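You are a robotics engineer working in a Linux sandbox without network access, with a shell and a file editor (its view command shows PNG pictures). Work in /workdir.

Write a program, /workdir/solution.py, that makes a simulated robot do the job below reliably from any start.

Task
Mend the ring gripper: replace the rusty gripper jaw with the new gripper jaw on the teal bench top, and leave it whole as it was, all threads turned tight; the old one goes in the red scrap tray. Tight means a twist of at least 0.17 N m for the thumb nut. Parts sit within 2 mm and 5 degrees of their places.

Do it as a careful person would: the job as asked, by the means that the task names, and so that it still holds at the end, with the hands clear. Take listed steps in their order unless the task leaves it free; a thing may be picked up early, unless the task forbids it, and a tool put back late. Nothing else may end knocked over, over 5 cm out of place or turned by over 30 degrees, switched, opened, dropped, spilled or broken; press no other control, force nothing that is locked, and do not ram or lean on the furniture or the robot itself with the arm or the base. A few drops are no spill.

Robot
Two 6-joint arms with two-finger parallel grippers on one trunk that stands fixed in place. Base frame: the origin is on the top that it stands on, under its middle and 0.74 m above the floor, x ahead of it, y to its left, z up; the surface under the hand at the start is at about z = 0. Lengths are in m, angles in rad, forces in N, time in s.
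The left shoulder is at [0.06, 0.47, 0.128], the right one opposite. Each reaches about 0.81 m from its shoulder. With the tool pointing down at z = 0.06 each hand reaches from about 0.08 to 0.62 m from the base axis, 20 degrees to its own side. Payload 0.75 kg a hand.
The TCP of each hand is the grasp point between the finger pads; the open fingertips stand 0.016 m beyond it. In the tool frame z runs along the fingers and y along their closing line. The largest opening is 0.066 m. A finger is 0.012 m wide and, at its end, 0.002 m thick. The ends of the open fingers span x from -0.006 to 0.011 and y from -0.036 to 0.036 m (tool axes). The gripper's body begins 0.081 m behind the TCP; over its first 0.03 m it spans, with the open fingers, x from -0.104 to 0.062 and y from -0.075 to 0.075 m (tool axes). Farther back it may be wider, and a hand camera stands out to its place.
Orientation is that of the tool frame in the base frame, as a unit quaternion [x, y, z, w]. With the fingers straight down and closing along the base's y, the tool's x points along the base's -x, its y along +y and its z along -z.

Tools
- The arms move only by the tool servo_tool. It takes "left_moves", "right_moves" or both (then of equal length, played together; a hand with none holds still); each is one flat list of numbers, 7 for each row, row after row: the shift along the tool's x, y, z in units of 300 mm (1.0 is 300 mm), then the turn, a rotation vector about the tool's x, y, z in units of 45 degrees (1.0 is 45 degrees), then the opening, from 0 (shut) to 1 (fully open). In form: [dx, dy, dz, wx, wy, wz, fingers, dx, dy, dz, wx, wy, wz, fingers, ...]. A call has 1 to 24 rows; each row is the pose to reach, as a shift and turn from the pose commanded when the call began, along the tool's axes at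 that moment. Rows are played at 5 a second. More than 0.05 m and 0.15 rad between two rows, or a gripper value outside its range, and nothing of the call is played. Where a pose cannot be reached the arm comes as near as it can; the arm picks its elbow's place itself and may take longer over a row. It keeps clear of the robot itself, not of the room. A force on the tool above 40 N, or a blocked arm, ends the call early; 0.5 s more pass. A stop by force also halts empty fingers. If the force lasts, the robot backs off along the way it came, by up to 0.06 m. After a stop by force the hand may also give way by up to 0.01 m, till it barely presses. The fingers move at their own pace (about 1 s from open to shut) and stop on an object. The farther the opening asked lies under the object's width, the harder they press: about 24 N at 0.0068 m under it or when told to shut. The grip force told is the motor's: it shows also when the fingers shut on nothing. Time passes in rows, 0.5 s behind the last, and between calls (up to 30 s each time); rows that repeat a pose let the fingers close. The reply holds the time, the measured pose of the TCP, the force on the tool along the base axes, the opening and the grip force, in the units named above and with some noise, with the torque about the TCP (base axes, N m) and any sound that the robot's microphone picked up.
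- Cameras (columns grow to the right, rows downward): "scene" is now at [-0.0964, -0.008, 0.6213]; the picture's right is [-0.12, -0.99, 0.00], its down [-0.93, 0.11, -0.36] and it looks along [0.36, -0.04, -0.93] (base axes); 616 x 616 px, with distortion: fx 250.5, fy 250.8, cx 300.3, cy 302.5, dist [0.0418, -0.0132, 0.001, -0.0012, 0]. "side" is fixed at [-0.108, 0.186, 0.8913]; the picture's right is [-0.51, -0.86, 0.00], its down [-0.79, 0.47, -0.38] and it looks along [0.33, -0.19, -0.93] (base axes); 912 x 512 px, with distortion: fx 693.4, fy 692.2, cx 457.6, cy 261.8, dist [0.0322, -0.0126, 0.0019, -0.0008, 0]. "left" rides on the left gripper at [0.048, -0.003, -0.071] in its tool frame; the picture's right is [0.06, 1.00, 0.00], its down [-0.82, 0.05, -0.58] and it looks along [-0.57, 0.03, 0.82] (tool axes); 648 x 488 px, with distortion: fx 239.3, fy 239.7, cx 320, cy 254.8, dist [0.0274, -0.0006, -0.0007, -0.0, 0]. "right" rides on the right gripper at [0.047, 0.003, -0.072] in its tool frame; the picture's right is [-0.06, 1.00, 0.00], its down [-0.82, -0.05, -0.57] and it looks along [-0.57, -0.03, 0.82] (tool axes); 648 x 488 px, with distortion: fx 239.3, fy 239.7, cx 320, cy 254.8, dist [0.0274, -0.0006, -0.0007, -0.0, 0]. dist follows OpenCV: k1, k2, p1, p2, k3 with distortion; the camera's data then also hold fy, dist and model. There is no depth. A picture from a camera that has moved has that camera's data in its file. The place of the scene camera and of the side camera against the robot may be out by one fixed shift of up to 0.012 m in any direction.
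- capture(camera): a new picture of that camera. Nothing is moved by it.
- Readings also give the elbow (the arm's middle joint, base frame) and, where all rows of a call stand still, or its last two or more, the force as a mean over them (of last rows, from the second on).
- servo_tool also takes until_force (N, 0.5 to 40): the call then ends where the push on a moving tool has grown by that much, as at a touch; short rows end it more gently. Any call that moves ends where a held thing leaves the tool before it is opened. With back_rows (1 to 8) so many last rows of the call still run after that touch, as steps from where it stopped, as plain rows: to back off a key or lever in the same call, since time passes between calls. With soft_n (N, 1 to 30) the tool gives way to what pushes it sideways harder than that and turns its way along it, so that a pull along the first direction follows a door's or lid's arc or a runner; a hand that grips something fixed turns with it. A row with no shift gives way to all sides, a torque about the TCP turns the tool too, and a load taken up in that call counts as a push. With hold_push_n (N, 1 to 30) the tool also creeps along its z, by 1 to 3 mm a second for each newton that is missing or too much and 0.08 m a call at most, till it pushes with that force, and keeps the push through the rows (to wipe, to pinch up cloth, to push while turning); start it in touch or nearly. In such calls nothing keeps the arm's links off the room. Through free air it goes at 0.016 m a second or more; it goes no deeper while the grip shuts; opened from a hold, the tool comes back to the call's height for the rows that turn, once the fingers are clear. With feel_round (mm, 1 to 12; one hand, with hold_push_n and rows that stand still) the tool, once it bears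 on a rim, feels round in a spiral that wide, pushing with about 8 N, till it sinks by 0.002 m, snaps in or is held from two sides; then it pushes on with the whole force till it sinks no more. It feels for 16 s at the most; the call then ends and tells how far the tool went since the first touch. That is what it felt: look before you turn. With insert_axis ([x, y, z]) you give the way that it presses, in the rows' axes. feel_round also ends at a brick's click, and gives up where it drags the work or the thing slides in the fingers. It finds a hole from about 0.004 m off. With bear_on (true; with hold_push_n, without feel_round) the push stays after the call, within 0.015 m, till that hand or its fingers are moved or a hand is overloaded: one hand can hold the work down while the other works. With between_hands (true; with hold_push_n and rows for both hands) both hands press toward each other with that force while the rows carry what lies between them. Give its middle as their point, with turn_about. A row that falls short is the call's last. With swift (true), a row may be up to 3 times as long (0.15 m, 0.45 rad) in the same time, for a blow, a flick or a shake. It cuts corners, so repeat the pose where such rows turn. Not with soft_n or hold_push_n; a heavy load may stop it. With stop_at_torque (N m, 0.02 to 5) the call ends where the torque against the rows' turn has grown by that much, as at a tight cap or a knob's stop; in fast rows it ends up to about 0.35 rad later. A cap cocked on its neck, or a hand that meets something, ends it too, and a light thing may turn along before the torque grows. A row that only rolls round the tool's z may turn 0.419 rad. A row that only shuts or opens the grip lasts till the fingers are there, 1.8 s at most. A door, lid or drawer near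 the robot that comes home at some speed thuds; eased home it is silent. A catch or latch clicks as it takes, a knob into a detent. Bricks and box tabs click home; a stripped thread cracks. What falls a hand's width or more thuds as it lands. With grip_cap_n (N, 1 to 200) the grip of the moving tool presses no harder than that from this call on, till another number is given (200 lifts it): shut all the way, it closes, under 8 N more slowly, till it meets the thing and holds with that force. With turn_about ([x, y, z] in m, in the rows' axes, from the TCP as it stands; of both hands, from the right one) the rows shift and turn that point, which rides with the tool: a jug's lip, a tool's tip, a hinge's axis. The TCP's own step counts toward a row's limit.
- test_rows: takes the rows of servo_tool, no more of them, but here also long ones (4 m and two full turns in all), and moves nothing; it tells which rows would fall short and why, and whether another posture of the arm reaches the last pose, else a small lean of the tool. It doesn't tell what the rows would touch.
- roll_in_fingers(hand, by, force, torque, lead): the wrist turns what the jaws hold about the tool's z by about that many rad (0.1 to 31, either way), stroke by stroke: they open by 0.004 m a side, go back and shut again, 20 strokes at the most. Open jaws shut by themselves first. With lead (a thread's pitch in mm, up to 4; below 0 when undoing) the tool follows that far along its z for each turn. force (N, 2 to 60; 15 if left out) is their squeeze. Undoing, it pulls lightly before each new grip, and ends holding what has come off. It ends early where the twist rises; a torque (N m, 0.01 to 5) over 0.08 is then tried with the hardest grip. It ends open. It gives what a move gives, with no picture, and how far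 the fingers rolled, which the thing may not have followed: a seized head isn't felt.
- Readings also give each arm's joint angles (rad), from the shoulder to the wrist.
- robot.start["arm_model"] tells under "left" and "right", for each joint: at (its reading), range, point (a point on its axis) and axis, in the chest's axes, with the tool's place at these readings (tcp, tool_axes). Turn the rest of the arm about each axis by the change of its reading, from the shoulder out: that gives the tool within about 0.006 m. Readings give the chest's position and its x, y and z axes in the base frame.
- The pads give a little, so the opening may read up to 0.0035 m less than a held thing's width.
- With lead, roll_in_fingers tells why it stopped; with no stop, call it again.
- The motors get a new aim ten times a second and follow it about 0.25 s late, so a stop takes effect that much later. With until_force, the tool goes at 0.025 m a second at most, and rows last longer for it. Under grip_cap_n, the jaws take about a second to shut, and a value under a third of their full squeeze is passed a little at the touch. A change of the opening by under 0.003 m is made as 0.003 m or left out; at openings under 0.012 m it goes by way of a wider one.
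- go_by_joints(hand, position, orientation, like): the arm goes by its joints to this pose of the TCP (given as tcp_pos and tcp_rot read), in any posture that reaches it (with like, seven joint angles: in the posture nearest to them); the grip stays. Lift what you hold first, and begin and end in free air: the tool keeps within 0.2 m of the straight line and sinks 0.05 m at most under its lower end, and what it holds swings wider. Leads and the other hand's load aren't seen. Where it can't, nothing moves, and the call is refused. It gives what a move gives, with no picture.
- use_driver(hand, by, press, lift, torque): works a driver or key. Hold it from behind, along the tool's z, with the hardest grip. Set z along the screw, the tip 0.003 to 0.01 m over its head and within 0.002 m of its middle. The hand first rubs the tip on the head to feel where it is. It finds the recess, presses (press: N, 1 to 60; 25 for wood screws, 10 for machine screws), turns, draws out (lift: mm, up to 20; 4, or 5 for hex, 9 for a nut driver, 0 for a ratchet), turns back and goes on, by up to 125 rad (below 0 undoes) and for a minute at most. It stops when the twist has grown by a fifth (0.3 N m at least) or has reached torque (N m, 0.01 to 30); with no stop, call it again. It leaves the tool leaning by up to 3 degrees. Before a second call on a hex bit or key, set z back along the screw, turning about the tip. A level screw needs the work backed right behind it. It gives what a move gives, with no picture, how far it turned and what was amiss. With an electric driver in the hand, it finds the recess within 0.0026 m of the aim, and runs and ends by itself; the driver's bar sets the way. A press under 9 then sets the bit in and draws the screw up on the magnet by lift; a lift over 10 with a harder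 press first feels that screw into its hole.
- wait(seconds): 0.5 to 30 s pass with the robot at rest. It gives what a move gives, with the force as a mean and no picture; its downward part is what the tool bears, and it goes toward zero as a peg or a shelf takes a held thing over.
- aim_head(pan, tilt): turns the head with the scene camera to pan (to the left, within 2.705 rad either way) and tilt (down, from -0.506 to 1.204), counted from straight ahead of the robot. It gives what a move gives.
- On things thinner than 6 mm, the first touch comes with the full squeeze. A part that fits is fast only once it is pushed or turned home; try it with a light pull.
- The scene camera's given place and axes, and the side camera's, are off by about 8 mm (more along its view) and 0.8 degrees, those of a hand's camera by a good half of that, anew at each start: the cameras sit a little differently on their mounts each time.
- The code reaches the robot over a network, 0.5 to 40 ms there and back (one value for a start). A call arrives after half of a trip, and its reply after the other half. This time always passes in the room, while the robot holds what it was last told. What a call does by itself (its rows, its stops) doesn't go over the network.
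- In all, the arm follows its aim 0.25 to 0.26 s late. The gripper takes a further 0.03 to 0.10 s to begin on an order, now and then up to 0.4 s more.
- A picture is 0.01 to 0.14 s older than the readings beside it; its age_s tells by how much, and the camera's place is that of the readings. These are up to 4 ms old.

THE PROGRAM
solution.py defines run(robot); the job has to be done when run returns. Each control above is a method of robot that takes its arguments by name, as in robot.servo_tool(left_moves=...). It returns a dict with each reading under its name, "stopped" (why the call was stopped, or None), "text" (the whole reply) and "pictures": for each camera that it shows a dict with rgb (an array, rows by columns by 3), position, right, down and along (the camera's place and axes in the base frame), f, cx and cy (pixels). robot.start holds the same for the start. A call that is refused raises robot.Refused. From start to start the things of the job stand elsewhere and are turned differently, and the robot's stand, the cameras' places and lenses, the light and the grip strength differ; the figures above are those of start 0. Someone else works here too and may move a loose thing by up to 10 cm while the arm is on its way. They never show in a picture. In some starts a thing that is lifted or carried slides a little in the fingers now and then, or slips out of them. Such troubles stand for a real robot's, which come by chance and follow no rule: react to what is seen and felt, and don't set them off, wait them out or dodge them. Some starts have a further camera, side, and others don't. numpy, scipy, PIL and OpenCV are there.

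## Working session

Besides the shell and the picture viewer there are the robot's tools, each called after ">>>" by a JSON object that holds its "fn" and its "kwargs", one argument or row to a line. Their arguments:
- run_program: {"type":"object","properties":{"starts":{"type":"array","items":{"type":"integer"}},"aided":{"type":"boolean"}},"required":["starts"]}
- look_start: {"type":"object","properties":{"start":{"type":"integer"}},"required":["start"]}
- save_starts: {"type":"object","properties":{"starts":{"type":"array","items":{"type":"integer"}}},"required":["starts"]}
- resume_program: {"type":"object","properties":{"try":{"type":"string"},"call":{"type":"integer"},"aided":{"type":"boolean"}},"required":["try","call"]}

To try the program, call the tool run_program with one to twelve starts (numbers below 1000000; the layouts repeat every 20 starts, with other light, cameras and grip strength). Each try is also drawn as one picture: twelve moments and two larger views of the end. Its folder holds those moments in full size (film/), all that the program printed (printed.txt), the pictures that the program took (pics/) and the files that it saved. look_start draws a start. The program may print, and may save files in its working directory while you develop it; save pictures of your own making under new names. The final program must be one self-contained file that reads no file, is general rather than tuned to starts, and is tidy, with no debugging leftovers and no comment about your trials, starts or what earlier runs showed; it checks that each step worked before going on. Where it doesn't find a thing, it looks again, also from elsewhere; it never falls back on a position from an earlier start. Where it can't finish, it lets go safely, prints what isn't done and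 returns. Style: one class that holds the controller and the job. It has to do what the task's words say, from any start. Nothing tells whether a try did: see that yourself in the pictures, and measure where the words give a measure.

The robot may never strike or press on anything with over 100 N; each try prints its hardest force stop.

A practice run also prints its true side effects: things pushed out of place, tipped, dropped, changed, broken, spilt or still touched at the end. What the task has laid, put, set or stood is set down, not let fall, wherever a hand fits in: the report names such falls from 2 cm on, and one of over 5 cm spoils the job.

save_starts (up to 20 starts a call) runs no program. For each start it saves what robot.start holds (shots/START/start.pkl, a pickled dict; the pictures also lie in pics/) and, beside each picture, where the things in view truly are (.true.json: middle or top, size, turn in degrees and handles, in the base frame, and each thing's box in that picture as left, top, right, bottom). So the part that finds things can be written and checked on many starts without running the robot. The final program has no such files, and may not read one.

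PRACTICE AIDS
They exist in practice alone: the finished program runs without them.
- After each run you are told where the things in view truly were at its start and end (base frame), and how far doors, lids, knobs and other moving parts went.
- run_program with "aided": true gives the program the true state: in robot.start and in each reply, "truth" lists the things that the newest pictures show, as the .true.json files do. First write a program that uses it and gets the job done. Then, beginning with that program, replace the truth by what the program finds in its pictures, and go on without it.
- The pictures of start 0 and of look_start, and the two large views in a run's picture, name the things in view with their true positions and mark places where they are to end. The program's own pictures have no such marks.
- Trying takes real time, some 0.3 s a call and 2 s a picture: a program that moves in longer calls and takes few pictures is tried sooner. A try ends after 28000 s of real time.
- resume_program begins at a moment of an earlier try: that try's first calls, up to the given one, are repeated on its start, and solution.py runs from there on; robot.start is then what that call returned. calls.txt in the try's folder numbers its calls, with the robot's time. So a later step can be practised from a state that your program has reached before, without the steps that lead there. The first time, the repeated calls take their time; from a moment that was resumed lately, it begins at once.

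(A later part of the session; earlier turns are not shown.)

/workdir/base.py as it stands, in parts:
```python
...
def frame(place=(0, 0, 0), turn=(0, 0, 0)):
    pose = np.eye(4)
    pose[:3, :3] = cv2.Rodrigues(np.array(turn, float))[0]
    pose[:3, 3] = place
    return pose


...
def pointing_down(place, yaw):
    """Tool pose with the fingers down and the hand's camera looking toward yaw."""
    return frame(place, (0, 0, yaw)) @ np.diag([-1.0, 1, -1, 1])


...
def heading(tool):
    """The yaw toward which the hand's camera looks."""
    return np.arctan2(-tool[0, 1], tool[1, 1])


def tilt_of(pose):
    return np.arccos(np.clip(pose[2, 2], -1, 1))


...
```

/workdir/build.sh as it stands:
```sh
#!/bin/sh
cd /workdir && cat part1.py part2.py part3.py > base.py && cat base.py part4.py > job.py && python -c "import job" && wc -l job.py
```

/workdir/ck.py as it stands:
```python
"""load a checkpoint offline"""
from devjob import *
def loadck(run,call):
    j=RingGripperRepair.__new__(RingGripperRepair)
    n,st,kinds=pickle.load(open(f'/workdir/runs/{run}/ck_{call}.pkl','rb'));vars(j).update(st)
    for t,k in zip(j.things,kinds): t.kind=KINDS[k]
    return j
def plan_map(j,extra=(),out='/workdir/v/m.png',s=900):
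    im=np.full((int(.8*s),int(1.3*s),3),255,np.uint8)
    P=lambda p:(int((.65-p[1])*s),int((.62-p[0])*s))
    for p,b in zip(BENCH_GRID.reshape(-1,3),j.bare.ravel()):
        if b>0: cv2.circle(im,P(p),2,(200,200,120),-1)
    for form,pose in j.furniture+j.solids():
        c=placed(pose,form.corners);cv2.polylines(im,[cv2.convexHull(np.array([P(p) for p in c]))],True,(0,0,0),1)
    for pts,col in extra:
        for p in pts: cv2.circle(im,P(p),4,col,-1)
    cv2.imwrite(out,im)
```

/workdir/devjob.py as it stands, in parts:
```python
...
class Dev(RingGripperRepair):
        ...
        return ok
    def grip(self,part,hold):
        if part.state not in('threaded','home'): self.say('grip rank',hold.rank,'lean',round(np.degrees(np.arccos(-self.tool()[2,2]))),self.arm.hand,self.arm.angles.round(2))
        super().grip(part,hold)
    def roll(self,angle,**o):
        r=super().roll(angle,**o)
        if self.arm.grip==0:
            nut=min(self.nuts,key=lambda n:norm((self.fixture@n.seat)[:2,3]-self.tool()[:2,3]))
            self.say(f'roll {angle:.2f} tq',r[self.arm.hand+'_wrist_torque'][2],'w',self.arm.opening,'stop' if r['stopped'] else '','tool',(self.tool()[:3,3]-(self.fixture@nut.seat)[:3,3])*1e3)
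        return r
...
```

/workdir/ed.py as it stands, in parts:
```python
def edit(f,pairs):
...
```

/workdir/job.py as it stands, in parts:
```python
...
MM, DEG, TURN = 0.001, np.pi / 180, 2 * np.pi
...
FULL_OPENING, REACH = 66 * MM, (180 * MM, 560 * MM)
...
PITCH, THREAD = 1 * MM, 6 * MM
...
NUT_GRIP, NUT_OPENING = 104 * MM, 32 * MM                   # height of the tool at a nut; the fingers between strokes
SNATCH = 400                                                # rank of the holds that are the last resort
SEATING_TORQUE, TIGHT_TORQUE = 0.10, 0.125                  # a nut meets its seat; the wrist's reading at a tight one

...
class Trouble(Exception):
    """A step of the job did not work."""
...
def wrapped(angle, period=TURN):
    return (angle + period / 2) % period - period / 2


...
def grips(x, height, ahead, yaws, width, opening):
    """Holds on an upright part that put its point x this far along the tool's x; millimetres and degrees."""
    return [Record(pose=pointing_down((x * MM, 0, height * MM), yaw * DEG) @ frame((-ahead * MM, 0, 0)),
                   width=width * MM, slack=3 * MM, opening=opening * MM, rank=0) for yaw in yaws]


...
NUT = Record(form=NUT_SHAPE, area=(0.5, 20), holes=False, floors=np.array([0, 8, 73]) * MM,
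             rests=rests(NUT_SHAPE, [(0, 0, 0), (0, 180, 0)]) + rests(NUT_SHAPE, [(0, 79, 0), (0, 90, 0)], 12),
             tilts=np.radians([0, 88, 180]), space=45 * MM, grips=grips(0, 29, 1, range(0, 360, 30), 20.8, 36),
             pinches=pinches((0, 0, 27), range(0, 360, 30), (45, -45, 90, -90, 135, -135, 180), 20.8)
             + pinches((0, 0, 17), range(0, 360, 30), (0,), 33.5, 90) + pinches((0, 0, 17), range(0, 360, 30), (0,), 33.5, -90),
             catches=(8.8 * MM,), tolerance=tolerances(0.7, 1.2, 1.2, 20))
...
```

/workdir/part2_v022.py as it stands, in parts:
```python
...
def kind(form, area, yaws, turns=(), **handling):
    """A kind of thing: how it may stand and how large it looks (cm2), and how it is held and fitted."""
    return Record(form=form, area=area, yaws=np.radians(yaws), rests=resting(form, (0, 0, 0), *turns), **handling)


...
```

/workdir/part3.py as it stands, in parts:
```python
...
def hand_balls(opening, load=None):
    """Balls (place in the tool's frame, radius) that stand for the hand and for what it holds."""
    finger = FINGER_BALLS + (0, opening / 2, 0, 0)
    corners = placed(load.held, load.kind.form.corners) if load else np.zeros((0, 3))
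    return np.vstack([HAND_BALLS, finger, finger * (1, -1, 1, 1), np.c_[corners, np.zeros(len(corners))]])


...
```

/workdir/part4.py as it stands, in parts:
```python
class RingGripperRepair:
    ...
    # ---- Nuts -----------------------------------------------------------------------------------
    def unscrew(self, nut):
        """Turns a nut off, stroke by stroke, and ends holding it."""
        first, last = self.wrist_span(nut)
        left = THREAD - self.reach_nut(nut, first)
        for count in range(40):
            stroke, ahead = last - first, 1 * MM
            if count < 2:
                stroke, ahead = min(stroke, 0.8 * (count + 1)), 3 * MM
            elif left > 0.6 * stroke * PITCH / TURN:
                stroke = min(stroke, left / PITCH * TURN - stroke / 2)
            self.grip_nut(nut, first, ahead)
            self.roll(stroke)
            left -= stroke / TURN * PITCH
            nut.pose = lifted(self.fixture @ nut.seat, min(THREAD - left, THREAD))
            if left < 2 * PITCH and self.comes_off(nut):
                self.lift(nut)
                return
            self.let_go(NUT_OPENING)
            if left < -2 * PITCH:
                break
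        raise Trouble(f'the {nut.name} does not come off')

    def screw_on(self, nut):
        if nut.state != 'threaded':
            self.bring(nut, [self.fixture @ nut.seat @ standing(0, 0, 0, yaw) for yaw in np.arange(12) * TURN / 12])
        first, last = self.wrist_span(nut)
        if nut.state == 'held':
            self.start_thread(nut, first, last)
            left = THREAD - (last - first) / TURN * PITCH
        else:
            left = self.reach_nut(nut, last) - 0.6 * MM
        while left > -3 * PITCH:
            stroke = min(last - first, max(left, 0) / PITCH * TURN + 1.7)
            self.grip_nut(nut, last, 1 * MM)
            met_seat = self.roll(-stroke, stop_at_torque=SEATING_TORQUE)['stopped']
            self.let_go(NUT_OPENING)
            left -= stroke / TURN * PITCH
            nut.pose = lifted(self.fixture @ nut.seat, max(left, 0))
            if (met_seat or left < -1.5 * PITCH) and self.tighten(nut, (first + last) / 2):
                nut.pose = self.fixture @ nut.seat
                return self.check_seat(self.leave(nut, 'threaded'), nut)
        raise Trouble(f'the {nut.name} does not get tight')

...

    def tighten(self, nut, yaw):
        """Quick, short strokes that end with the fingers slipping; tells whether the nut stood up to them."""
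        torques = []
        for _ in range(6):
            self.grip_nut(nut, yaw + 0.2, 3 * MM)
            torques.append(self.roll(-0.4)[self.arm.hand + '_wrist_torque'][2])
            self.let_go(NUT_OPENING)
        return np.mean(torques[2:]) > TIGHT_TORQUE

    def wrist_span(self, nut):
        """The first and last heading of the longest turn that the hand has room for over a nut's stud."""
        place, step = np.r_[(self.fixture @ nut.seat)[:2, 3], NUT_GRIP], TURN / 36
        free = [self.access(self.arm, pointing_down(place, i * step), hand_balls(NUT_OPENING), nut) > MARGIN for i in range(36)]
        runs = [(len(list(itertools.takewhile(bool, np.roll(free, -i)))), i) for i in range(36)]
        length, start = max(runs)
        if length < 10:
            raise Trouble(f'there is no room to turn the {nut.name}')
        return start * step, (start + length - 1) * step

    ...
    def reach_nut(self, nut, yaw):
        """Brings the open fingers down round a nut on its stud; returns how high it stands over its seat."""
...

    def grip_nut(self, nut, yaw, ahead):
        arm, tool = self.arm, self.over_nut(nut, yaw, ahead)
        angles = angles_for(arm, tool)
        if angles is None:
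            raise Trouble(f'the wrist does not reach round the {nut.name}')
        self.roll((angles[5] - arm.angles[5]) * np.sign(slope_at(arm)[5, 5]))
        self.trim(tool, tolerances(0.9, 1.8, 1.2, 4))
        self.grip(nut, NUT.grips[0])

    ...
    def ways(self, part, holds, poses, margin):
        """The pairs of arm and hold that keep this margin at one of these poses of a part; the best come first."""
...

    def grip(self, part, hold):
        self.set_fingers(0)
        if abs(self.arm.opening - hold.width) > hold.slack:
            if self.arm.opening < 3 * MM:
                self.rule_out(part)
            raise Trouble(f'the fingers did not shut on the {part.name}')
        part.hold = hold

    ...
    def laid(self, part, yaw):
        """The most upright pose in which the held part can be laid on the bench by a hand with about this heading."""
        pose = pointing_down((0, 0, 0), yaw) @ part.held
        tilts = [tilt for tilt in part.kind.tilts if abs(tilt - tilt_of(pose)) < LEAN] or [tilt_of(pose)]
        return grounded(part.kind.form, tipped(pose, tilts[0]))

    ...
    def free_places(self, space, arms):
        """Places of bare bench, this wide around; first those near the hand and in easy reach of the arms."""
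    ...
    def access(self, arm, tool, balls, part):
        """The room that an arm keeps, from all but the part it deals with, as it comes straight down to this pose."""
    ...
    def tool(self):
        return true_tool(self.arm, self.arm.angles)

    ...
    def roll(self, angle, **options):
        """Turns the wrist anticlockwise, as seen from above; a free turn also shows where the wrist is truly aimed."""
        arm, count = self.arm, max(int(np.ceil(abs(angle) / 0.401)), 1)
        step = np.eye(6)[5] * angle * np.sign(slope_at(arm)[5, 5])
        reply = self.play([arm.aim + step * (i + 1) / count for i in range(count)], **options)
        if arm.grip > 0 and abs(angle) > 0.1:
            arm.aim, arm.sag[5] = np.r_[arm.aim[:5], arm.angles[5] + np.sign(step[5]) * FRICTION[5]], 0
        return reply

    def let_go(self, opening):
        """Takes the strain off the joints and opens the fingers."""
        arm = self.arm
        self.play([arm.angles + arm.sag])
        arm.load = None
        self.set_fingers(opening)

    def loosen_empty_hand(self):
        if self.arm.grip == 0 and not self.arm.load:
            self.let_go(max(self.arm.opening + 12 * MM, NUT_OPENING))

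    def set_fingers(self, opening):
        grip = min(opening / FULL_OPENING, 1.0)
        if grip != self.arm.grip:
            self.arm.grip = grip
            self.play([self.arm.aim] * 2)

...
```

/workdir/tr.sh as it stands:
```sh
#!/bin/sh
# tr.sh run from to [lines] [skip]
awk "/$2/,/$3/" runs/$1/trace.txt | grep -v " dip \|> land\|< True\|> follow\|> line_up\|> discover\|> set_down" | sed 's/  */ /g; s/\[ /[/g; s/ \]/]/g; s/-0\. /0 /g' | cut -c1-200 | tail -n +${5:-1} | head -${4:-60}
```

>>> {"fn": "resume_program", "kwargs": {
  "try": "029_start107",
  "call": 943,
  "aided": true
}}

```text
start 107: the program ran to its end; ended at 2087 s after 1112 calls; force stops 0; side effects: none; picture: runs/036_start107/film.png
truly, at the start (base frame, m): gripper jaw middle [0.324, 0.161, 0.024], turned -156.0 degrees; gripper jaw middle [0.272, 0.043, 0.066], turned 30.0 degrees; gripper jaw middle [0.228, 0.043, 0.066], turned 150.0 degrees; jaw cover middle [0.25, 0.03, 0.072], turned -90.0 degrees; guard ring middle [0.25, 0.03, 0.075], turned -90.0 degrees; thumb nut middle [0.289, 0.008, 0.086], turned -90.0 degrees; thumb nut middle [0.25, 0.075, 0.086], turned -90.0 degrees; thumb nut middle [0.211, 0.008, 0.086], turned -90.0 degrees; rusty gripper jaw middle [0.25, 0.005, 0.066], turned -90.0 degrees; red scrap tray top [0.147, -0.201, 0.004], turned -96.0 degrees; leaflet middle [0.503, 0.026, 0.133], turned -90.0 degrees; scrap tray middle [0.147, -0.201, 0.015], turned -96.0 degrees
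truly, at the end (base frame, m): gripper jaw middle [0.25, 0.004, 0.066], turned -89.0 degrees; gripper jaw middle [0.272, 0.043, 0.066], turned 30.0 degrees; gripper jaw middle [0.228, 0.043, 0.066], turned 150.0 degrees; jaw cover middle [0.25, 0.03, 0.072], turned -90.0 degrees; guard ring middle [0.25, 0.029, 0.075], turned -90.0 degrees; thumb nut middle [0.199, 0.16, 0.017], turned 4.0 degrees; thumb nut middle [0.25, 0.075, 0.086], turned 171.0 degrees; thumb nut middle [0.211, 0.008, 0.086], turned 31.0 degrees; rusty gripper jaw middle [0.146, -0.202, 0.028], turned 0.0 degrees; red scrap tray top [0.147, -0.201, 0.004], turned -96.0 degrees; scrap tray middle [0.147, -0.201, 0.015], turned -96.0 degrees; leaflet middle [0.503, 0.026, 0.133], turned -90.0 degrees
0.14] 31.0 [x -0.6>-4.1 w20.9 G21 T0.1] 31.0 [x -2.6>-4.2 w20.9 G21 T0.08] 
sweep (0.5, -0.5, -1.5, -2.5, 0.5, -0.5, -1.5, -2.5) 0.8 {'dz': 4, 'shut': 10, 'stop_at_torque': 0.17} undo 4 from 48.0: 35.0 -0.5>-6.7 34.0 -0.4>1.3 34.0 -2.0>-7.0 34.0 -3.8>-9.4 34.0 1.1>2.4 33.0 -0.7>-6.3 33.0 -2.8>-6.3 33.0 -1.9>-6.0 
sweep (0.5, -0.5, -1.5, -2.5, 0.5, -0.5, -1.5, -2.5) 0.8 {'dz': 2, 'shut': 10, 'stop_at_torque': 0.17} undo 1 from 48.0: 33.0 -1.1>-3.0 31.0 -1.4>-3.8 31.0 -2.2>-5.9 31.0 -2.2>-4.4 31.0 1.7>2.9 30.0 -0.5>-3.9! 30.0 -1.4>-5.4 30.0 -2.5>-8.7! 
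sweep (0.5, -0.5, -1.5, -2.5, 0.5, -0.5, -1.5, -2.5) 0.8 {'dz': 6, 'shut': 10, 'stop_at_torque': 0.17} undo 5 from 48.0: 37.0 1.3>1.3 33.0 -0.1>-6.2 33.0 -2.4>-7.3 33.0 -3.1>-6.3 33.0 1.6>2.4 33.0 -1.3>-6.1 32.0 -1.8>-3.6 32.0 -2.4>-3.0 
sweep (0.5, -0.5, -1.5, -2.5, 0.5, -0.5, -1.5, -2.5) 0.8 {'dz': 0, 'shut': 10, 'stop_at_torque': 0.17} undo 2 from 48.0: 32.0 -0.7>-3.9! 32.0 -0.1>0.9 32.0 -2.8>-6.3 31.0 -2.4>-3.2! 31.0 1.1>0.8 31.0 -0.3>-5.8 31.0 -1.8>-3.3 31.0 -2.7>-5.8 
sweep (0.5, -0.5, -1.5, -2.5, 0.5, -0.5, -1.5, -2.5) 0.4 {'dz': 4, 'shut': 10, 'stop_at_torque': 0.17} undo 3 from 48.0: 41.0 -0.5>-1.9 35.0 -1.7>-4.6 35.0 -3.0>-4.6 33.0 -2.5>-4.8! 33.0 1.9>-0.3 33.0 -1.7>-4.4 33.0 -1.9>-4.2! 33.0 -2.9>-4.4 
sweep (0.5, -0.5, -1.5, -2.5, 0.5, -0.5, -1.5, -2.5) 1.2 {'dz': 4, 'shut': 10, 'stop_at_torque': 0.17} undo 3 from 48.0: 37.0 1.7>0.5 31.0 -0.4>-3.7! 31.0 -0.4>-1.0! 31.0 -2.9>-4.4 31.0 1.8>3.3 31.0 -1.8>-4.4! 30.0 -1.2>-5.1 30.0 -2.5>-5.2 
sweep (0.5, -0.5, -1.5, -2.5, 0.5, -0.5, -1.5, -2.5) 0.8 {'dz': 4, 'shut': 10, 'row': 0.135, 'stop_at_torque': 0.17} undo 4 from 48.0: 38.0 0.9>0.7 36.0 -0.6>-1.7! 36.0 -2.6>-3.8 33.0 -3.5>-10.1! 33.0 -0.2>-0.9! 33.0 -1.1>-2.0! 33.0 -2.4>-4.6! 32.0 -1.8>-2.1! 
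sweep (0.5, -0.5, -1.5, -2.5, 0.5, -0.5, -1.5, -2.5) 0.8 {'dz': 4, 'shut': 10, 'stop_at_torque': 0.17} undo 3 from 48.0: 37.0 0.3>0.5 35.0 -0.9>-8.3 35.0 -0.9>-8.2 35.0 -3.2>-8.6 35.0 0.2>0.8 35.0 -1.2>-7.8 35.0 -1.5>-8.0 35.0 -2.1>-8.3 
sweep (0.5, -0.5, -1.5, -2.5, 0.5, -0.5, -1.5, -2.5) 0.8 {'dz': 4, 'shut': 10, 'stop_at_torque': 0.17} undo 2 from 49.0: 37.0 0.5>1.1 36.0 -1.5>-7.7 36.0 -0.9>-6.9 36.0 -3.1>-11.1 35.0 -0.1>-6.2 34.0 -0.3>-5.9 34.0 -0.9>-7.5 34.0 -2.4>-10.1 
sweep (0.5, -0.5, -1.5, -2.5, 0.5, -0.5, -1.5, -2.5) 0.8 {'dz': 4, 'shut': 5, 'stop_at_torque': 0.17} undo 4 from 48.0: 37.0 0.5>1.8 33.0 -1.5>-3.9 31.0 -0.9>-3.7! 31.0 -3.2>-6.0 31.0 0.4>2.5 31.0 -1.4>-4.2 31.0 -2.0>-5.7 31.0 -3.6>-10.0
```

```bash
cd /workdir && cat runs/036_start107/printed.txt | sed "s/'//g; s/\.0 / /g; s/(0.5, -0.5, -1.5, -2.5, 0.5, -0.5, -1.5, -2.5)//; s/stop_at_torque/X/" | cut -c1-420 | head -4
```

```text
sweep  0.8 {dz: 4, shut: 10} undo 2 from 49.0: 37 [x -0.4>-0.4 w20.9 G21 T0.14] 37 [x -0.1>1.7 w20.9 G21 T0.12] 35 [x -0.6>-6.7 w19.8 G21 T0.1] 34 [x -3.7>-10.1 w17.8 G16 T0.22] 34 [x 0.5>1.2 w20.9 G21 T0.16] 32 [x -0.7>-3.1 w20.9 G20 T0.14] 31 [x -0.6>-4.1 w20.9 G21 T0.1] 31 [x -2.6>-4.2 w20.9 G21 T0.08] 
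sweep  0.8 {dz: 4, shut: 10, X: 0.17} undo 4 from 48.0: 35 -0.5>-6.7 34 -0.4>1.3 34 -2.0>-7 34 -3.8>-9.4 34 1.1>2.4 33 -0.7>-6.3 33 -2.8>-6.3 33 -1.9>-6 
sweep  0.8 {dz: 2, shut: 10, X: 0.17} undo 1 from 48.0: 33 -1.1>-3 31 -1.4>-3.8 31 -2.2>-5.9 31 -2.2>-4.4 31 1.7>2.9 30 -0.5>-3.9! 30 -1.4>-5.4 30 -2.5>-8.7! 
sweep  0.8 {dz: 6, shut: 10, X: 0.17} undo 5 from 48.0: 37 1.3>1.3 33 -0.1>-6.2 33 -2.4>-7.3 33 -3.1>-6.3 33 1.6>2.4 33 -1.3>-6.1 32 -1.8>-3.6 32 -2.4>-3 
```

```bash
cd /workdir && cp part4.py part4_v029.py && cp part2.py part2_v029.py && cp job.py job_v029.py
cat ed.py; python - <<'E'
from ed import edit
edit('part1.py',[("SEATING_TORQUE, TIGHT_TORQUE = 0.10, 0.125                  # a nut meets its seat; the wrist's reading at a tight one",
"SEATING_TORQUE, TIGHT_TORQUE = 0.10, 0.21                   # a nut is on its seat; it is tight, with some to spare\nSQUEEZE = 10 * MM                                           # an opening that grips a nut fully but cannot spit it out")])
edit('part4.py',[
(("    def unscrew(self, nut):","            self.roll(stroke)\n"),'''    def unscrew(self, nut):
        """Turns a nut off, stroke by stroke, and ends holding it."""
        first, last = self.wrist_span(nut)
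        left = THREAD - self.reach_nut(nut, first)
        if left > 3 * PITCH and all(self.wrench(nut, first, last, 1, SEATING_TORQUE)):
            raise Trouble(f'the {nut.name} does not come loose')
        for _ in range(40):
            stroke = last - first
            if left > 0.6 * stroke * PITCH / TURN:
                stroke = min(stroke, left / PITCH * TURN - stroke / 2)
            self.grip_nut(nut, first)
'''),
("self.grip_nut(nut, last, 1 * MM)","self.grip_nut(nut, last)"),
("self.tighten(nut, (first + last) / 2)","self.tighten(nut, first, last)"),
(("    def tighten(self, nut, yaw):","    def wrist_span("),'''    def tighten(self, nut, first, last):
        """Twists a nut till the full torque is felt twice, or as hard as the fingers can; tells whether it is firm."""
        felt = 0
        for reached in self.wrench(nut, first, last, -1, TIGHT_TORQUE):
            felt += reached
            if felt == 2:
                return True
        return next(self.wrench(nut, first, last, -1, SEATING_TORQUE))

    def wrench(self, nut, first, last, way, torque):
        """Short, quick strokes at a nut on its seat; yields for each whether the twist rose to torque.

        The pads' edges bite better than their flats, so the grip moves toward them till the nut begins to slide out.
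        The hand faces along the line from the shoulder, in which the arm gives way least.
        """
        x, y = (self.fixture @ nut.seat)[:2, 3] - self.arm.points[0, :2]
        middle, ahead = (first + last) / 2, 3 * MM
        yaw = np.clip(middle + wrapped(np.arctan2(y, x) - middle, np.pi), first + 0.4, last - 0.4)
        for _ in range(22):
            self.grip_nut(nut, yaw - 0.4 * way, ahead, SQUEEZE)
            reply = self.roll(0.8 * way, stop_at_torque=torque)
            slid_out = self.arm.opening < nut.hold.width - 0.6 * MM
            ahead = max(ahead + (1.2 if slid_out else -0.8) * MM, -3 * MM)
            self.let_go(NUT_OPENING)
            yield bool(reply['stopped'])

'''),
("    def grip_nut(self, nut, yaw, ahead):","    def grip_nut(self, nut, yaw, ahead=1 * MM, opening=0):"),
("        self.grip(nut, NUT.grips[0])","        self.grip(nut, NUT.grips[0], opening)"),
("    def grip(self, part, hold):\n        self.set_fingers(0)","    def grip(self, part, hold, opening=0):\n        self.set_fingers(opening)"),
("        if arm.grip > 0 and abs(angle) > 0.1:","        if not self.shut() and abs(angle) > 0.1:"),
("    def loosen_empty_hand(self):\n        if self.arm.grip == 0 and not self.arm.load:","    def shut(self):\n        return self.arm.grip <= SQUEEZE / FULL_OPENING\n\n    def loosen_empty_hand(self):\n        if self.shut() and not self.arm.load:"),
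])
E
sed -n '/def unscrew/,/def start_thread/p' part4.py; sed -i 's/def grip(self,part,hold):/def grip(self,part,hold,*a):/; s/super().grip(part,hold)/super().grip(part,hold,*a)/; s/if self.arm.grip==0:$/if self.shut():/' devjob.py; ./build.sh
```

```text
def edit(f,pairs):
    p=open(f).read()
    for a,b in pairs:
        if isinstance(a,tuple):
            i=p.index(a[0]);j=p.index(a[1],i);p=p[:i]+b+p[j:]
        else:
            assert a in p,a
            p=p.replace(a,b)
    open(f,'w').write(p)
    def unscrew(self, nut):
        """Turns a nut off, stroke by stroke, and ends holding it."""
        first, last = self.wrist_span(nut)
        left = THREAD - self.reach_nut(nut, first)
        if left > 3 * PITCH and all(self.wrench(nut, first, last, 1, SEATING_TORQUE)):
            raise Trouble(f'the {nut.name} does not come loose')
        for _ in range(40):
            stroke = last - first
            if left > 0.6 * stroke * PITCH / TURN:
                stroke = min(stroke, left / PITCH * TURN - stroke / 2)
            self.grip_nut(nut, first)
            self.roll(stroke)
            left -= stroke / TURN * PITCH
            nut.pose = lifted(self.fixture @ nut.seat, min(THREAD - left, THREAD))
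            if left < 2 * PITCH and self.comes_off(nut):
                self.lift(nut)
                return
            self.let_go(NUT_OPENING)
            if left < -2 * PITCH:
                break
        raise Trouble(f'the {nut.name} does not come off')

    def screw_on(self, nut):
        if nut.state != 'threaded':
            self.bring(nut, [self.fixture @ nut.seat @ standing(0, 0, 0, yaw) for yaw in np.arange(12) * TURN / 12])
        first, last = self.wrist_span(nut)
        if nut.state == 'held':
            self.start_thread(nut, first, last)
            left = THREAD - (last - first) / TURN * PITCH
        else:
            left = self.reach_nut(nut, last) - 0.6 * MM
        while left > -3 * PITCH:
            stroke = min(last - first, max(left, 0) / PITCH * TURN + 1.7)
            self.grip_nut(nut, last)
            met_seat = self.roll(-stroke, stop_at_torque=SEATING_TORQUE)['stopped']
            self.let_go(NUT_OPENING)
            left -= stroke / TURN * PITCH
            nut.pose = lifted(self.fixture @ nut.seat, max(left, 0))
            if (met_seat or left < -1.5 * PITCH) and self.tighten(nut, first, last):
                nut.pose = self.fixture @ nut.seat
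                return self.check_seat(self.leave(nut, 'threaded'), nut)
        raise Trouble(f'the {nut.name} does not get tight')

    def start_thread(self, nut, first, last):
1675 job.py
```

```bash
cd /workdir && cat runs/029_start103/cks.txt; cat runs/029_start103/printed.txt | uniq -c | cut -c1-160; ./tr.sh 029_start103 "== take off the thumb nut 1" "== False" 200 | grep -v "roll \|comes_off\|< False" | head -70
```

```text
0 find the ring gripper
11 take off the thumb nut 1
94 take off the thumb nut 2
179 take off the thumb nut 3
264 take off the guard ring
297 take off the jaw cover
333 find the rusty jaw
337 put the rusty jaw in the tray
373 fit the new jaw
474 fit the jaw cover
533 fit the guard ring
646 screw on the thumb nut 1
717 get the hands clear
      1 Trying to take off the thumb nut 2: the thumb nut 2 slipped out of the fingers (injected)
      1 Trying to fit the jaw cover: the jaw cover is not where it was
      1 Trying to fit the guard ring: the guard ring slipped out of the fingers (injected)
      1 Trying to screw on the thumb nut 1: the thumb nut 1 slipped out of the fingers (injected)
     15 Trying to screw on the thumb nut 1: there is no room for the thumb nut 1 on the bench
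      1 Trying to get the hands clear: the thumb nut 1 slipped out of the fingers (injected)
      1 Not done: screw on the thumb nut 1; screw on the thumb nut 2; screw on the thumb nut 3; check the ring gripper
 11 22.0 == take off the thumb nut 1
 11 22.0 > take_off thumb nut 1
 11 22.0 > unscrew thumb nut 1
 11 22.0 > wrist_span thumb nut 1
 11 22.0 < [280. 610.] 
 11 22.0 > reach_nut thumb nut 1 4.887
 12 23.9 > travel [150.3 -26.3 139.]
 15 31.0 look#4 loc=True 0.92/515 corr [-0.3 0 0.1 0. -0.1 0.5]
 19 34.2 look#5 loc=True 0.87/489 corr [0.4 0.4 0.1 -0.1 0.1 -0.3]
 19 34.2 < 0 
 77 120.9 look#6 loc=True 0.90/287 corr [-0.3 0 -0.2 0 0.1 0.2]
 load 0.76/39x5 held [0.7 0.1 30.6] tilt [-0.1 0.3] to seat [0.2 -0.3 38.4 0. 0.4 -0.1] true-est [-0.4 0.3 0.6] yaw 61.0 tilt 0/0
 77 120.9 > put_aside thumb nut 1
 77 120.9 > travel [219.2 -200. 80.6]
 81 125.4 look#7 loc=True 0.85/76 corr [-1. -1.1 0.7 0. -0.2 -0.1]
 load 0.78/40x5 held [0.8 0.2 30.3] tilt [0.1 -0.1] true-est [0.1 0.8 -0.9] yaw 15.0 tilt 0/0
 90 133.4 > leave thumb nut 1
 94 137.1 look#8 loc=True 0.82/56 corr [0.3 0.3 -1.4 -0.1 0.1 0.1]
 94 137.1 accept thumb nut 1 True 0.85/62 [0.4 0. -1. 0. 0.3 -0.] at [70.2 -129.8 -0.1 -0.2 0.2 -45.6] true-est [-0.2 0.7 0.1] yaw 15.0 tilt 0/0
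 94 137.1 == True 83 calls 123 s
 94 137.1 == take off the thumb nut 2
 94 137.1 > take_off thumb nut 2
 94 137.1 > unscrew thumb nut 2
 94 137.1 > wrist_span thumb nut 2
 94 137.1 < [280. 610.] 
 94 137.1 > reach_nut thumb nut 2 4.887
 95 138.7 > travel [111.2 -93.7 139.]
 100 152.3 look#9 loc=True 0.86/540 corr [0.2 0.1 0.3 0. 0.2 0.3]
 104 155.4 look#10 loc=True 0.82/446 corr [-0.5 0.1 0.1 0. -0.1 -0.3]
 104 155.4 < 0 
 166 246.7 look#11 loc=True 0.87/504 corr [0. 0.5 -0.2 -0.2 0.1 -0.]
 load 0.79/42x5 held [0. 0.2 29.3] tilt [2. -0.1] to seat [0. 0.3 38.3 0.5 -0.2 -0.1] true-est [0.1 0.3 -0.3] yaw 64.0 tilt 0/1
 166 246.7 > put_aside thumb nut 2
 166 246.7 > travel [39.5 -180.9 79.3]
 169 250.3 INJECT thumb nut 2 at [-110. -110.8 86.4 0.2 -0.1 -0.2]
 170 251.2 !! heard: thud
 172 253.6 TROUBLE Trouble('the thumb nut 2 slipped out of the fingers (injected)')
 174 255.9 > take_off thumb nut 2
 174 255.9 > find thumb nut 2
 174 255.9 > visit [40.1 -181.2 0.]
 174 255.9 > travel [41.5 -201.1 133.5]
 179 264.5 look#12 loc=True 0.88/210 corr [-0.1 -0.5 -0.5 0.2 -0.2 -0.]
 179 264.5 accept thumb nut 2 True 0.84/52 [1.8 -1.7 -80.4 -107.7 19.4 123.2] at [-108.2 -112.5 6. -107.4 19.4 123.] true-est [0.9 -0.4 1.7] yaw 68.0 tilt 79/82
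 179 264.5 == True 85 calls 123 s
 179 264.5 == take off the thumb nut 3
 179 264.5 > take_off thumb nut 3
 179 264.5 > unscrew thumb nut 3
 179 264.5 > wrist_span thumb nut 3
 179 264.5 < [270. 600.] 
 179 264.5 > reach_nut thumb nut 3 4.712
 180 267.7 > travel [189. -93.9 139.]
 183 274.8 look#13 loc=True 0.89/541 corr [-0.4 0. 0.2 -0.1 -0.1 0.2]
 189 279.6 look#14 loc=True 0.83/486 corr [0.3 0. 0.2 0 0 -0.2]
 189 279.6 < 0 
 248 368.5 look#15 loc=True 0.88/417 corr [0.2 0.1 -0.1 0.1 0.1 -0.1]
 load 0.79/42x5 held [0.1 0.1 27.4] tilt [0.2 0.1] to seat [1.1 2.1 41.3 0.9 -0.7 -0.] true-est [0.2 -0.2 -0.3] yaw 59.0 tilt 1/1
 248 368.5 > put_aside thumb nut 3
 248 368.5 > travel [259.8 -299.9 77.4]
 251 372.2 look#16 loc=False 1.00/8 corr [0. 0. 0. 0. 0 0.]
 load 0.70/37x5 held [0.1 0.2 27.] tilt [0.4 -0.] true-est [-0.4 0.8 -0.1] yaw 14.0 tilt 0/0
 260 380.4 > leave thumb nut 3
 264 384.4 look#17 loc=False 0.00/0 corr [0. 0. 0. 0 0. 0.]
 264 384.4 accept thumb nut 3 True 0.84/66 [-0.2 -0.8 -1.2 -0.1 -0.3 -0.] at [109.3 -230.9 -0.9 0.2 -0.3 -45.2] true-est [0.8 0.9 0.9] yaw 14.0 tilt 0/0
 264 384.4 == True 85 calls 120 s
 264 384.4 == take off the guard ring
 264 384.4 > take_off guard ring
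 264 384.4 > fetch guard ring
 265 386.0 > travel [147.5 -68.8 137.]
 268 389.9 look#18 loc=True 0.88/494 corr [0.8 -0.5 0.2 0.1 0. 0.]
 273 394.4 look#19 loc=True 0.85/484 corr [-0.5 0.6 -0.1 0. -0.1 -0.1]
```

```bash
cd /workdir && python - <<'E'
from ed import edit
edit('part4.py',[("""        if left > 3 * PITCH and all(self.wrench(nut, first, last, 1, SEATING_TORQUE)):
            raise Trouble(f'the {nut.name} does not come loose')
""","""        if left > 3 * PITCH:
            if all(self.wrench(nut, first, last, 1, SEATING_TORQUE)):
                raise Trouble(f'the {nut.name} does not come loose')
            left -= 0.2 * PITCH
""")])
E
./build.sh; ./tr.sh 029_start103 "== screw on the thumb nut 1" "== False" 75 | grep -v "roll \|comes_off\|< False"
```

```text
1677 job.py
 646 822.5 == screw on the thumb nut 1
 646 822.5 > screw_on thumb nut 1
 646 822.5 > bring thumb nut 1 .
 646 822.5 > fetch thumb nut 1 .
 647 824.2 > travel [219.4 -200.3 78.9]
 650 827.4 look#95 loc=True 0.81/44 corr [1.2 0.2 0.1 0. 0 0.3]
 650 827.4 accept thumb nut 1 True 0.92/65 [-0.4 0.3 -1.4 0.2 -0.2 -0.] at [69.7 -129.5 -1.5 0.1 0.1 -45.6] true-est [0.3 0.5 1.5] yaw 15.0 tilt 0/0
 657 833.1 look#96 loc=False 0.94/17 corr [0. 0. 0. 0. 0. 0.]
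 657 833.1 accept thumb nut 1 True 0.83/60 [-0.4 -0.2 1.6 0 0.3 0.] at [69.4 -129.7 0.2 -0.1 0.4 -45.6] true-est [0.5 0.7 -0.2] yaw 15.0 tilt 0/0
 657 833.1 grip rank 0 lean 0 right [1. 0.1 2.2 0.1 0.8 -2.3]
 660 837.1 look#97 loc=True 0.78/28 corr [0.8 -0.1 -0.5 -0.1 0 -0.1]
 load 0.70/38x5 held [1. -0.6 26.6] tilt [0.1 1.3] true-est [-0.8 1.2 -0.4] yaw 15.0 tilt 3/1
 660 837.1 > wrist_span thumb nut 1
 660 837.1 < [280. 610.] 
 660 837.1 > start_thread thumb nut 1 4.887 10.65
 660 837.1 > insert thumb nut 1 [150.2 -25.3 69.]
 660 837.1 > travel [149.8 -26.3 135.6]
 663 841.0 look#98 loc=True 0.83/204 corr [-1.5 -0.5 0.6 0. -0.1 -0.1]
 load 0.72/38x5 held [0.9 -0.4 26.8] tilt [0.1 1.1] to seat [-3.4 -2.6 34.7 -0.8 0 10.2] true-est [0.3 1.3 -0.7] yaw 72.0 tilt 1/1
 667 844.3 look#99 loc=True 0.84/256 corr [0.1 0.7 -0.1 0.1 0.2 0.2]
 load 0.69/37x5 held [1. -0.3 26.5] tilt [0.1 0.8] to seat [0.1 1.7 10.9 0.1 -0.1 10.1] true-est [-0.2 0.3 -0.9] yaw 71.0 tilt 2/0
 672 847.5 look#100 loc=True 0.87/252 corr [-0.2 0.1 -0.4 0 0. 0.]
 load 0.69/37x5 held [1.2 0.1 26.8] tilt [-0.6 0.8] to seat [0.2 0.7 9.4 0.6 -0.3 7.6] true-est [-0.2 0.5 0.6] yaw 70.0 tilt 5/1
 674 848.4 look#101 loc=True 0.86/273 corr [0.1 0 -0.1 0 0 -0.3]
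 load 0.72/38x5 held [1.1 0. 26.6] tilt [-0.3 1.] to seat [-0.3 0.7 11.4 0.6 0. 11.8] true-est [-0.8 0.4 0.6] yaw 74.0 tilt 5/1
 679 851.5 look#102 loc=True 0.82/259 corr [0.1 -0.1 -1. -0.1 0 0.3]
 load 0.68/36x5 held [1.1 0. 26.5] tilt [-0.1 1.] to seat [0.1 1.8 11.9 0.6 0.1 12.] true-est [-0.3 0.4 2.1] yaw 74.0 tilt 5/1
 684 854.6 look#103 loc=True 0.83/261 corr [0.2 0.5 1.3 0.1 0 -0.1]
 load 0.64/34x5 held [1. 0 26.4] tilt [0.1 1.3] to seat [-0.2 0.1 11.6 0.1 0.6 9.9] true-est [-1.1 0.9 0.4] yaw 72.0 tilt 5/1
 689 857.8 look#104 loc=True 0.85/253 corr [-0.2 -0.1 -0.4 0 0.2 0.]
 load 0.67/36x5 held [1. 0.1 26.3] tilt [0.4 1.1] to seat [0.2 1.3 11.7 0.1 0.5 9.8] true-est [-0.4 0.7 0.3] yaw 72.0 tilt 6/0
 693 860.9 INJECT thumb nut 1 at [-0.2 46. 80.8 0.2 0.5 8.6]
 694 862.0 !! heard: thud
 696 864.4 TROUBLE Trouble('the thumb nut 1 slipped out of the fingers (injected)')
 698 866.5 > screw_on thumb nut 1
 698 866.5 > bring thumb nut 1 .
 698 866.5 > fetch thumb nut 1 .
 698 866.5 > find thumb nut 1
 698 866.5 > visit [149.9 -24.3 0.]
 698 866.5 > travel [146. -43.9 120.5]
 703 875.8 look#105 loc=True 0.78/429 corr [0.6 -0.2 0.2 0.2 0.1 -0.1]
 703 875.8 accept thumb nut 1 True 0.86/51 [-20.6 131.2 -47.2 -13.3 179. 0.5] at [-20.7 177.3 33.5 0.2 180. 0.2] true-est [-0.3 -1.3 0.5] yaw -176.0 tilt 180/180
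 703 875.8 > travel [240. -451.1 290.]
 705 882.8 > travel [126.3 108.7 67.8]
 708 887.8 look#106 loc=True 0.75/71 corr [0.4 2.1 -1.2 -0.4 0.3 -0.3]
 708 887.8 accept thumb nut 1 True 0.73/63 [0.3 -0.3 -0.5 -0.7 0.1 0.] at [-20.5 176.9 33. -0.2 -179.9 0.9] true-est [-0.5 -0.8 1.] yaw -176.0 tilt 180/179
 714 893.2 look#107 loc=False 0.00/0 corr [0. 0. 0. 0. 0 0.]
 714 893.2 accept thumb nut 1 True 0.77/60 [0.3 0.4 0. -0.1 -0.1 0.] at [-20.2 177.3 33.1 -0.1 -180. 1.] true-est [-0.8 -1.1 0.9] yaw -176.0 tilt 180/179
 714 893.2 grip rank 135 lean 45 left [1.8 0.2 2.3 -1.2 0.8 2.3]
 717 897.2 look#108 loc=True 0.81/44 corr [-0.1 0. -0.6 0.1 0 -0.1]
 load 0.71/44x5 held [-13.8 0.4 -8.9] tilt [40.5 -0.3] true-est [-1. -1.4 1.3] yaw -176.0 tilt 180/179
 717 897.2 > put_aside thumb nut 1 .
 717 897.2 TROUBLE Trouble('there is no room for the thumb nut 1 on the bench')
 717 897.2 > screw_on thumb nut 1
 717 897.2 > bring thumb nut 1 .
 717 897.2 > put_aside thumb nut 1 .
 717 897.2 TROUBLE Trouble('there is no room for the thumb nut 1 on the bench')
 717 897.2 > screw_on thumb nut 1
 717 897.2 > bring thumb nut 1 .
 717 897.2 > put_aside thumb nut 1 .
 717 897.2 TROUBLE Trouble('there is no room for the thumb nut 1 on the bench')
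 717 897.2 > screw_on thumb nut 1
 717 897.2 > bring thumb nut 1 .
 717 897.2 > put_aside thumb nut 1 .
 717 897.2 TROUBLE Trouble('there is no room for the thumb nut 1 on the bench')
 717 897.2 > screw_on thumb nut 1
 717 897.2 > bring thumb nut 1 .
 717 897.2 > put_aside thumb nut 1 .
 717 897.2 TROUBLE Trouble('there is no room for the thumb nut 1 on the bench')
 717 897.2 > screw_on thumb nut 1
 717 897.2 > bring thumb nut 1 .
 717 897.2 > put_aside thumb nut 1 .
 717 897.2 TROUBLE Trouble('there is no room for the thumb nut 1 on the bench')
 717 897.2 > screw_on thumb nut 1
 717 897.2 > bring thumb nut 1 .
```

```bash
cd /workdir && cat > an34.py <<'E'
from ck import *
j=loadck('029_start103',717);part=j.arm.load;arm=j.arm;print(arm.hand,part.name,j.fixture[:3,3])
goals=[j.fixture@part.seat]
wanted=j.ways(part,part.kind.grips,goals,MARGIN);print([(w.arm.hand) for w in wanted])
balls=hand_balls(part.hold.opening+12*MM,part)
for arms in ([arm,wanted[0].arm],[arm]):
    places=j.free_places(part.kind.space,arms);print(len(places),np.array(places)[:40,:2].round(2).tolist())
places=j.free_places(part.kind.space,[arm,wanted[0].arm])
poses=[j.laid(part,yaw) for yaw in heading(j.tool())+np.arange(8)*TURN/8];print([round(np.degrees(tilt_of(p))) for p in poses],np.degrees(tilt_of(pointing_down((0,0,0),0)@part.held)))
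for place in places[:12]:
    print(place,[round(j.access(arm,frame(place)@p@inv(part.held),balls,part)*1e3) for p in poses])
E
python an34.py
```

```text
left thumb nut 1 [ 0.2 -0.1  0. ]
['right', 'right', 'right', 'right', 'right', 'left', 'right', 'left', 'right', 'left', 'right', 'left', 'right', 'left', 'right', 'left', 'right', 'left', 'left', 'left', 'left', 'left']
13 [[0.16, 0.06], [0.18, 0.06], [0.14, 0.06], [0.16, 0.08], [0.2, 0.06], [0.14, 0.08], [0.12, 0.06], [0.12, 0.08], [0.1, 0.06], [0.1, 0.08], [0.08, 0.08], [-0.08, -0.06], [-0.1, -0.06]]
512 [[0.14, 0.1], [0.16, 0.06], [0.16, 0.08], [0.16, 0.1], [0.18, 0.06], [0.14, 0.12], [0.12, 0.12], [0.18, 0.08], [0.14, 0.08], [0.16, 0.12], [0.18, 0.1], [0.2, 0.08], [0.12, 0.1], [0.2, 0.06], [0.14, 0.14], [0.12, 0.14], [0.18, 0.12], [0.2, 0.1], [0.14, 0.06], [0.16, 0.14], [0.1, 0.14], [0.2, 0.12], [0.18, 0.14], [0.22, 0.1], [0.1, 0.12], [0.14, 0.16], [0.12, 0.16], [0.12, 0.08], [0.16, 0.16], [0.1, 0.16], [0.2, 0.14], [0.22, 0.12], [0.18, 0.16], [0.08, 0.16], [0.08, 0.14], [0.22, 0.14], [0.1, 0.1], [0.24, 0.12], [0.2, 0.16], [0.12, 0.06]]
[88, 88, 88, 88, 88, 88, 88, 88] 135.06923098610753
[0.2 0.1 0. ] [-40, -21, -1000, -1000, 19, -35, -30, -1000]
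[0.2 0.1 0. ] [-40, -26, -1000, -1000, -1000, -27, -42, -1000]
[0.1 0.1 0. ] [-28, -15, -1000, -1000, 3, -36, -27, -1000]
[0.2 0.1 0. ] [-37, -3, -1000, -1000, -1000, -30, -27, -1000]
[0.2 0.1 0. ] [-41, -30, -1000, -1000, -1000, -21, -42, -1000]
[0.1 0.1 0. ] [-31, 5, -1000, -1000, 17, -35, -16, -1000]
[0.1 0.1 0. ] [-26, -11, -1000, -1000, -11, -44, -23, -1000]
[0.1 0.1 0. ] [-14, 8, -1000, -1000, 6, -33, -27, -1000]
[0.1 0.1 0. ] [-23, -5, -1000, -1000, -21, -43, -32, -1000]
[0.1 0.1 0. ] [-9, 13, -1000, -1000, -2, -27, -27, -1000]
[0.1 0.1 0. ] [-2, 22, -1000, -1000, -3, -37, -35, -1000]
[-0.1 -0.1  0. ] [-1000, -37, -1000, -27, 18, -1000, -1000, -1000]
```

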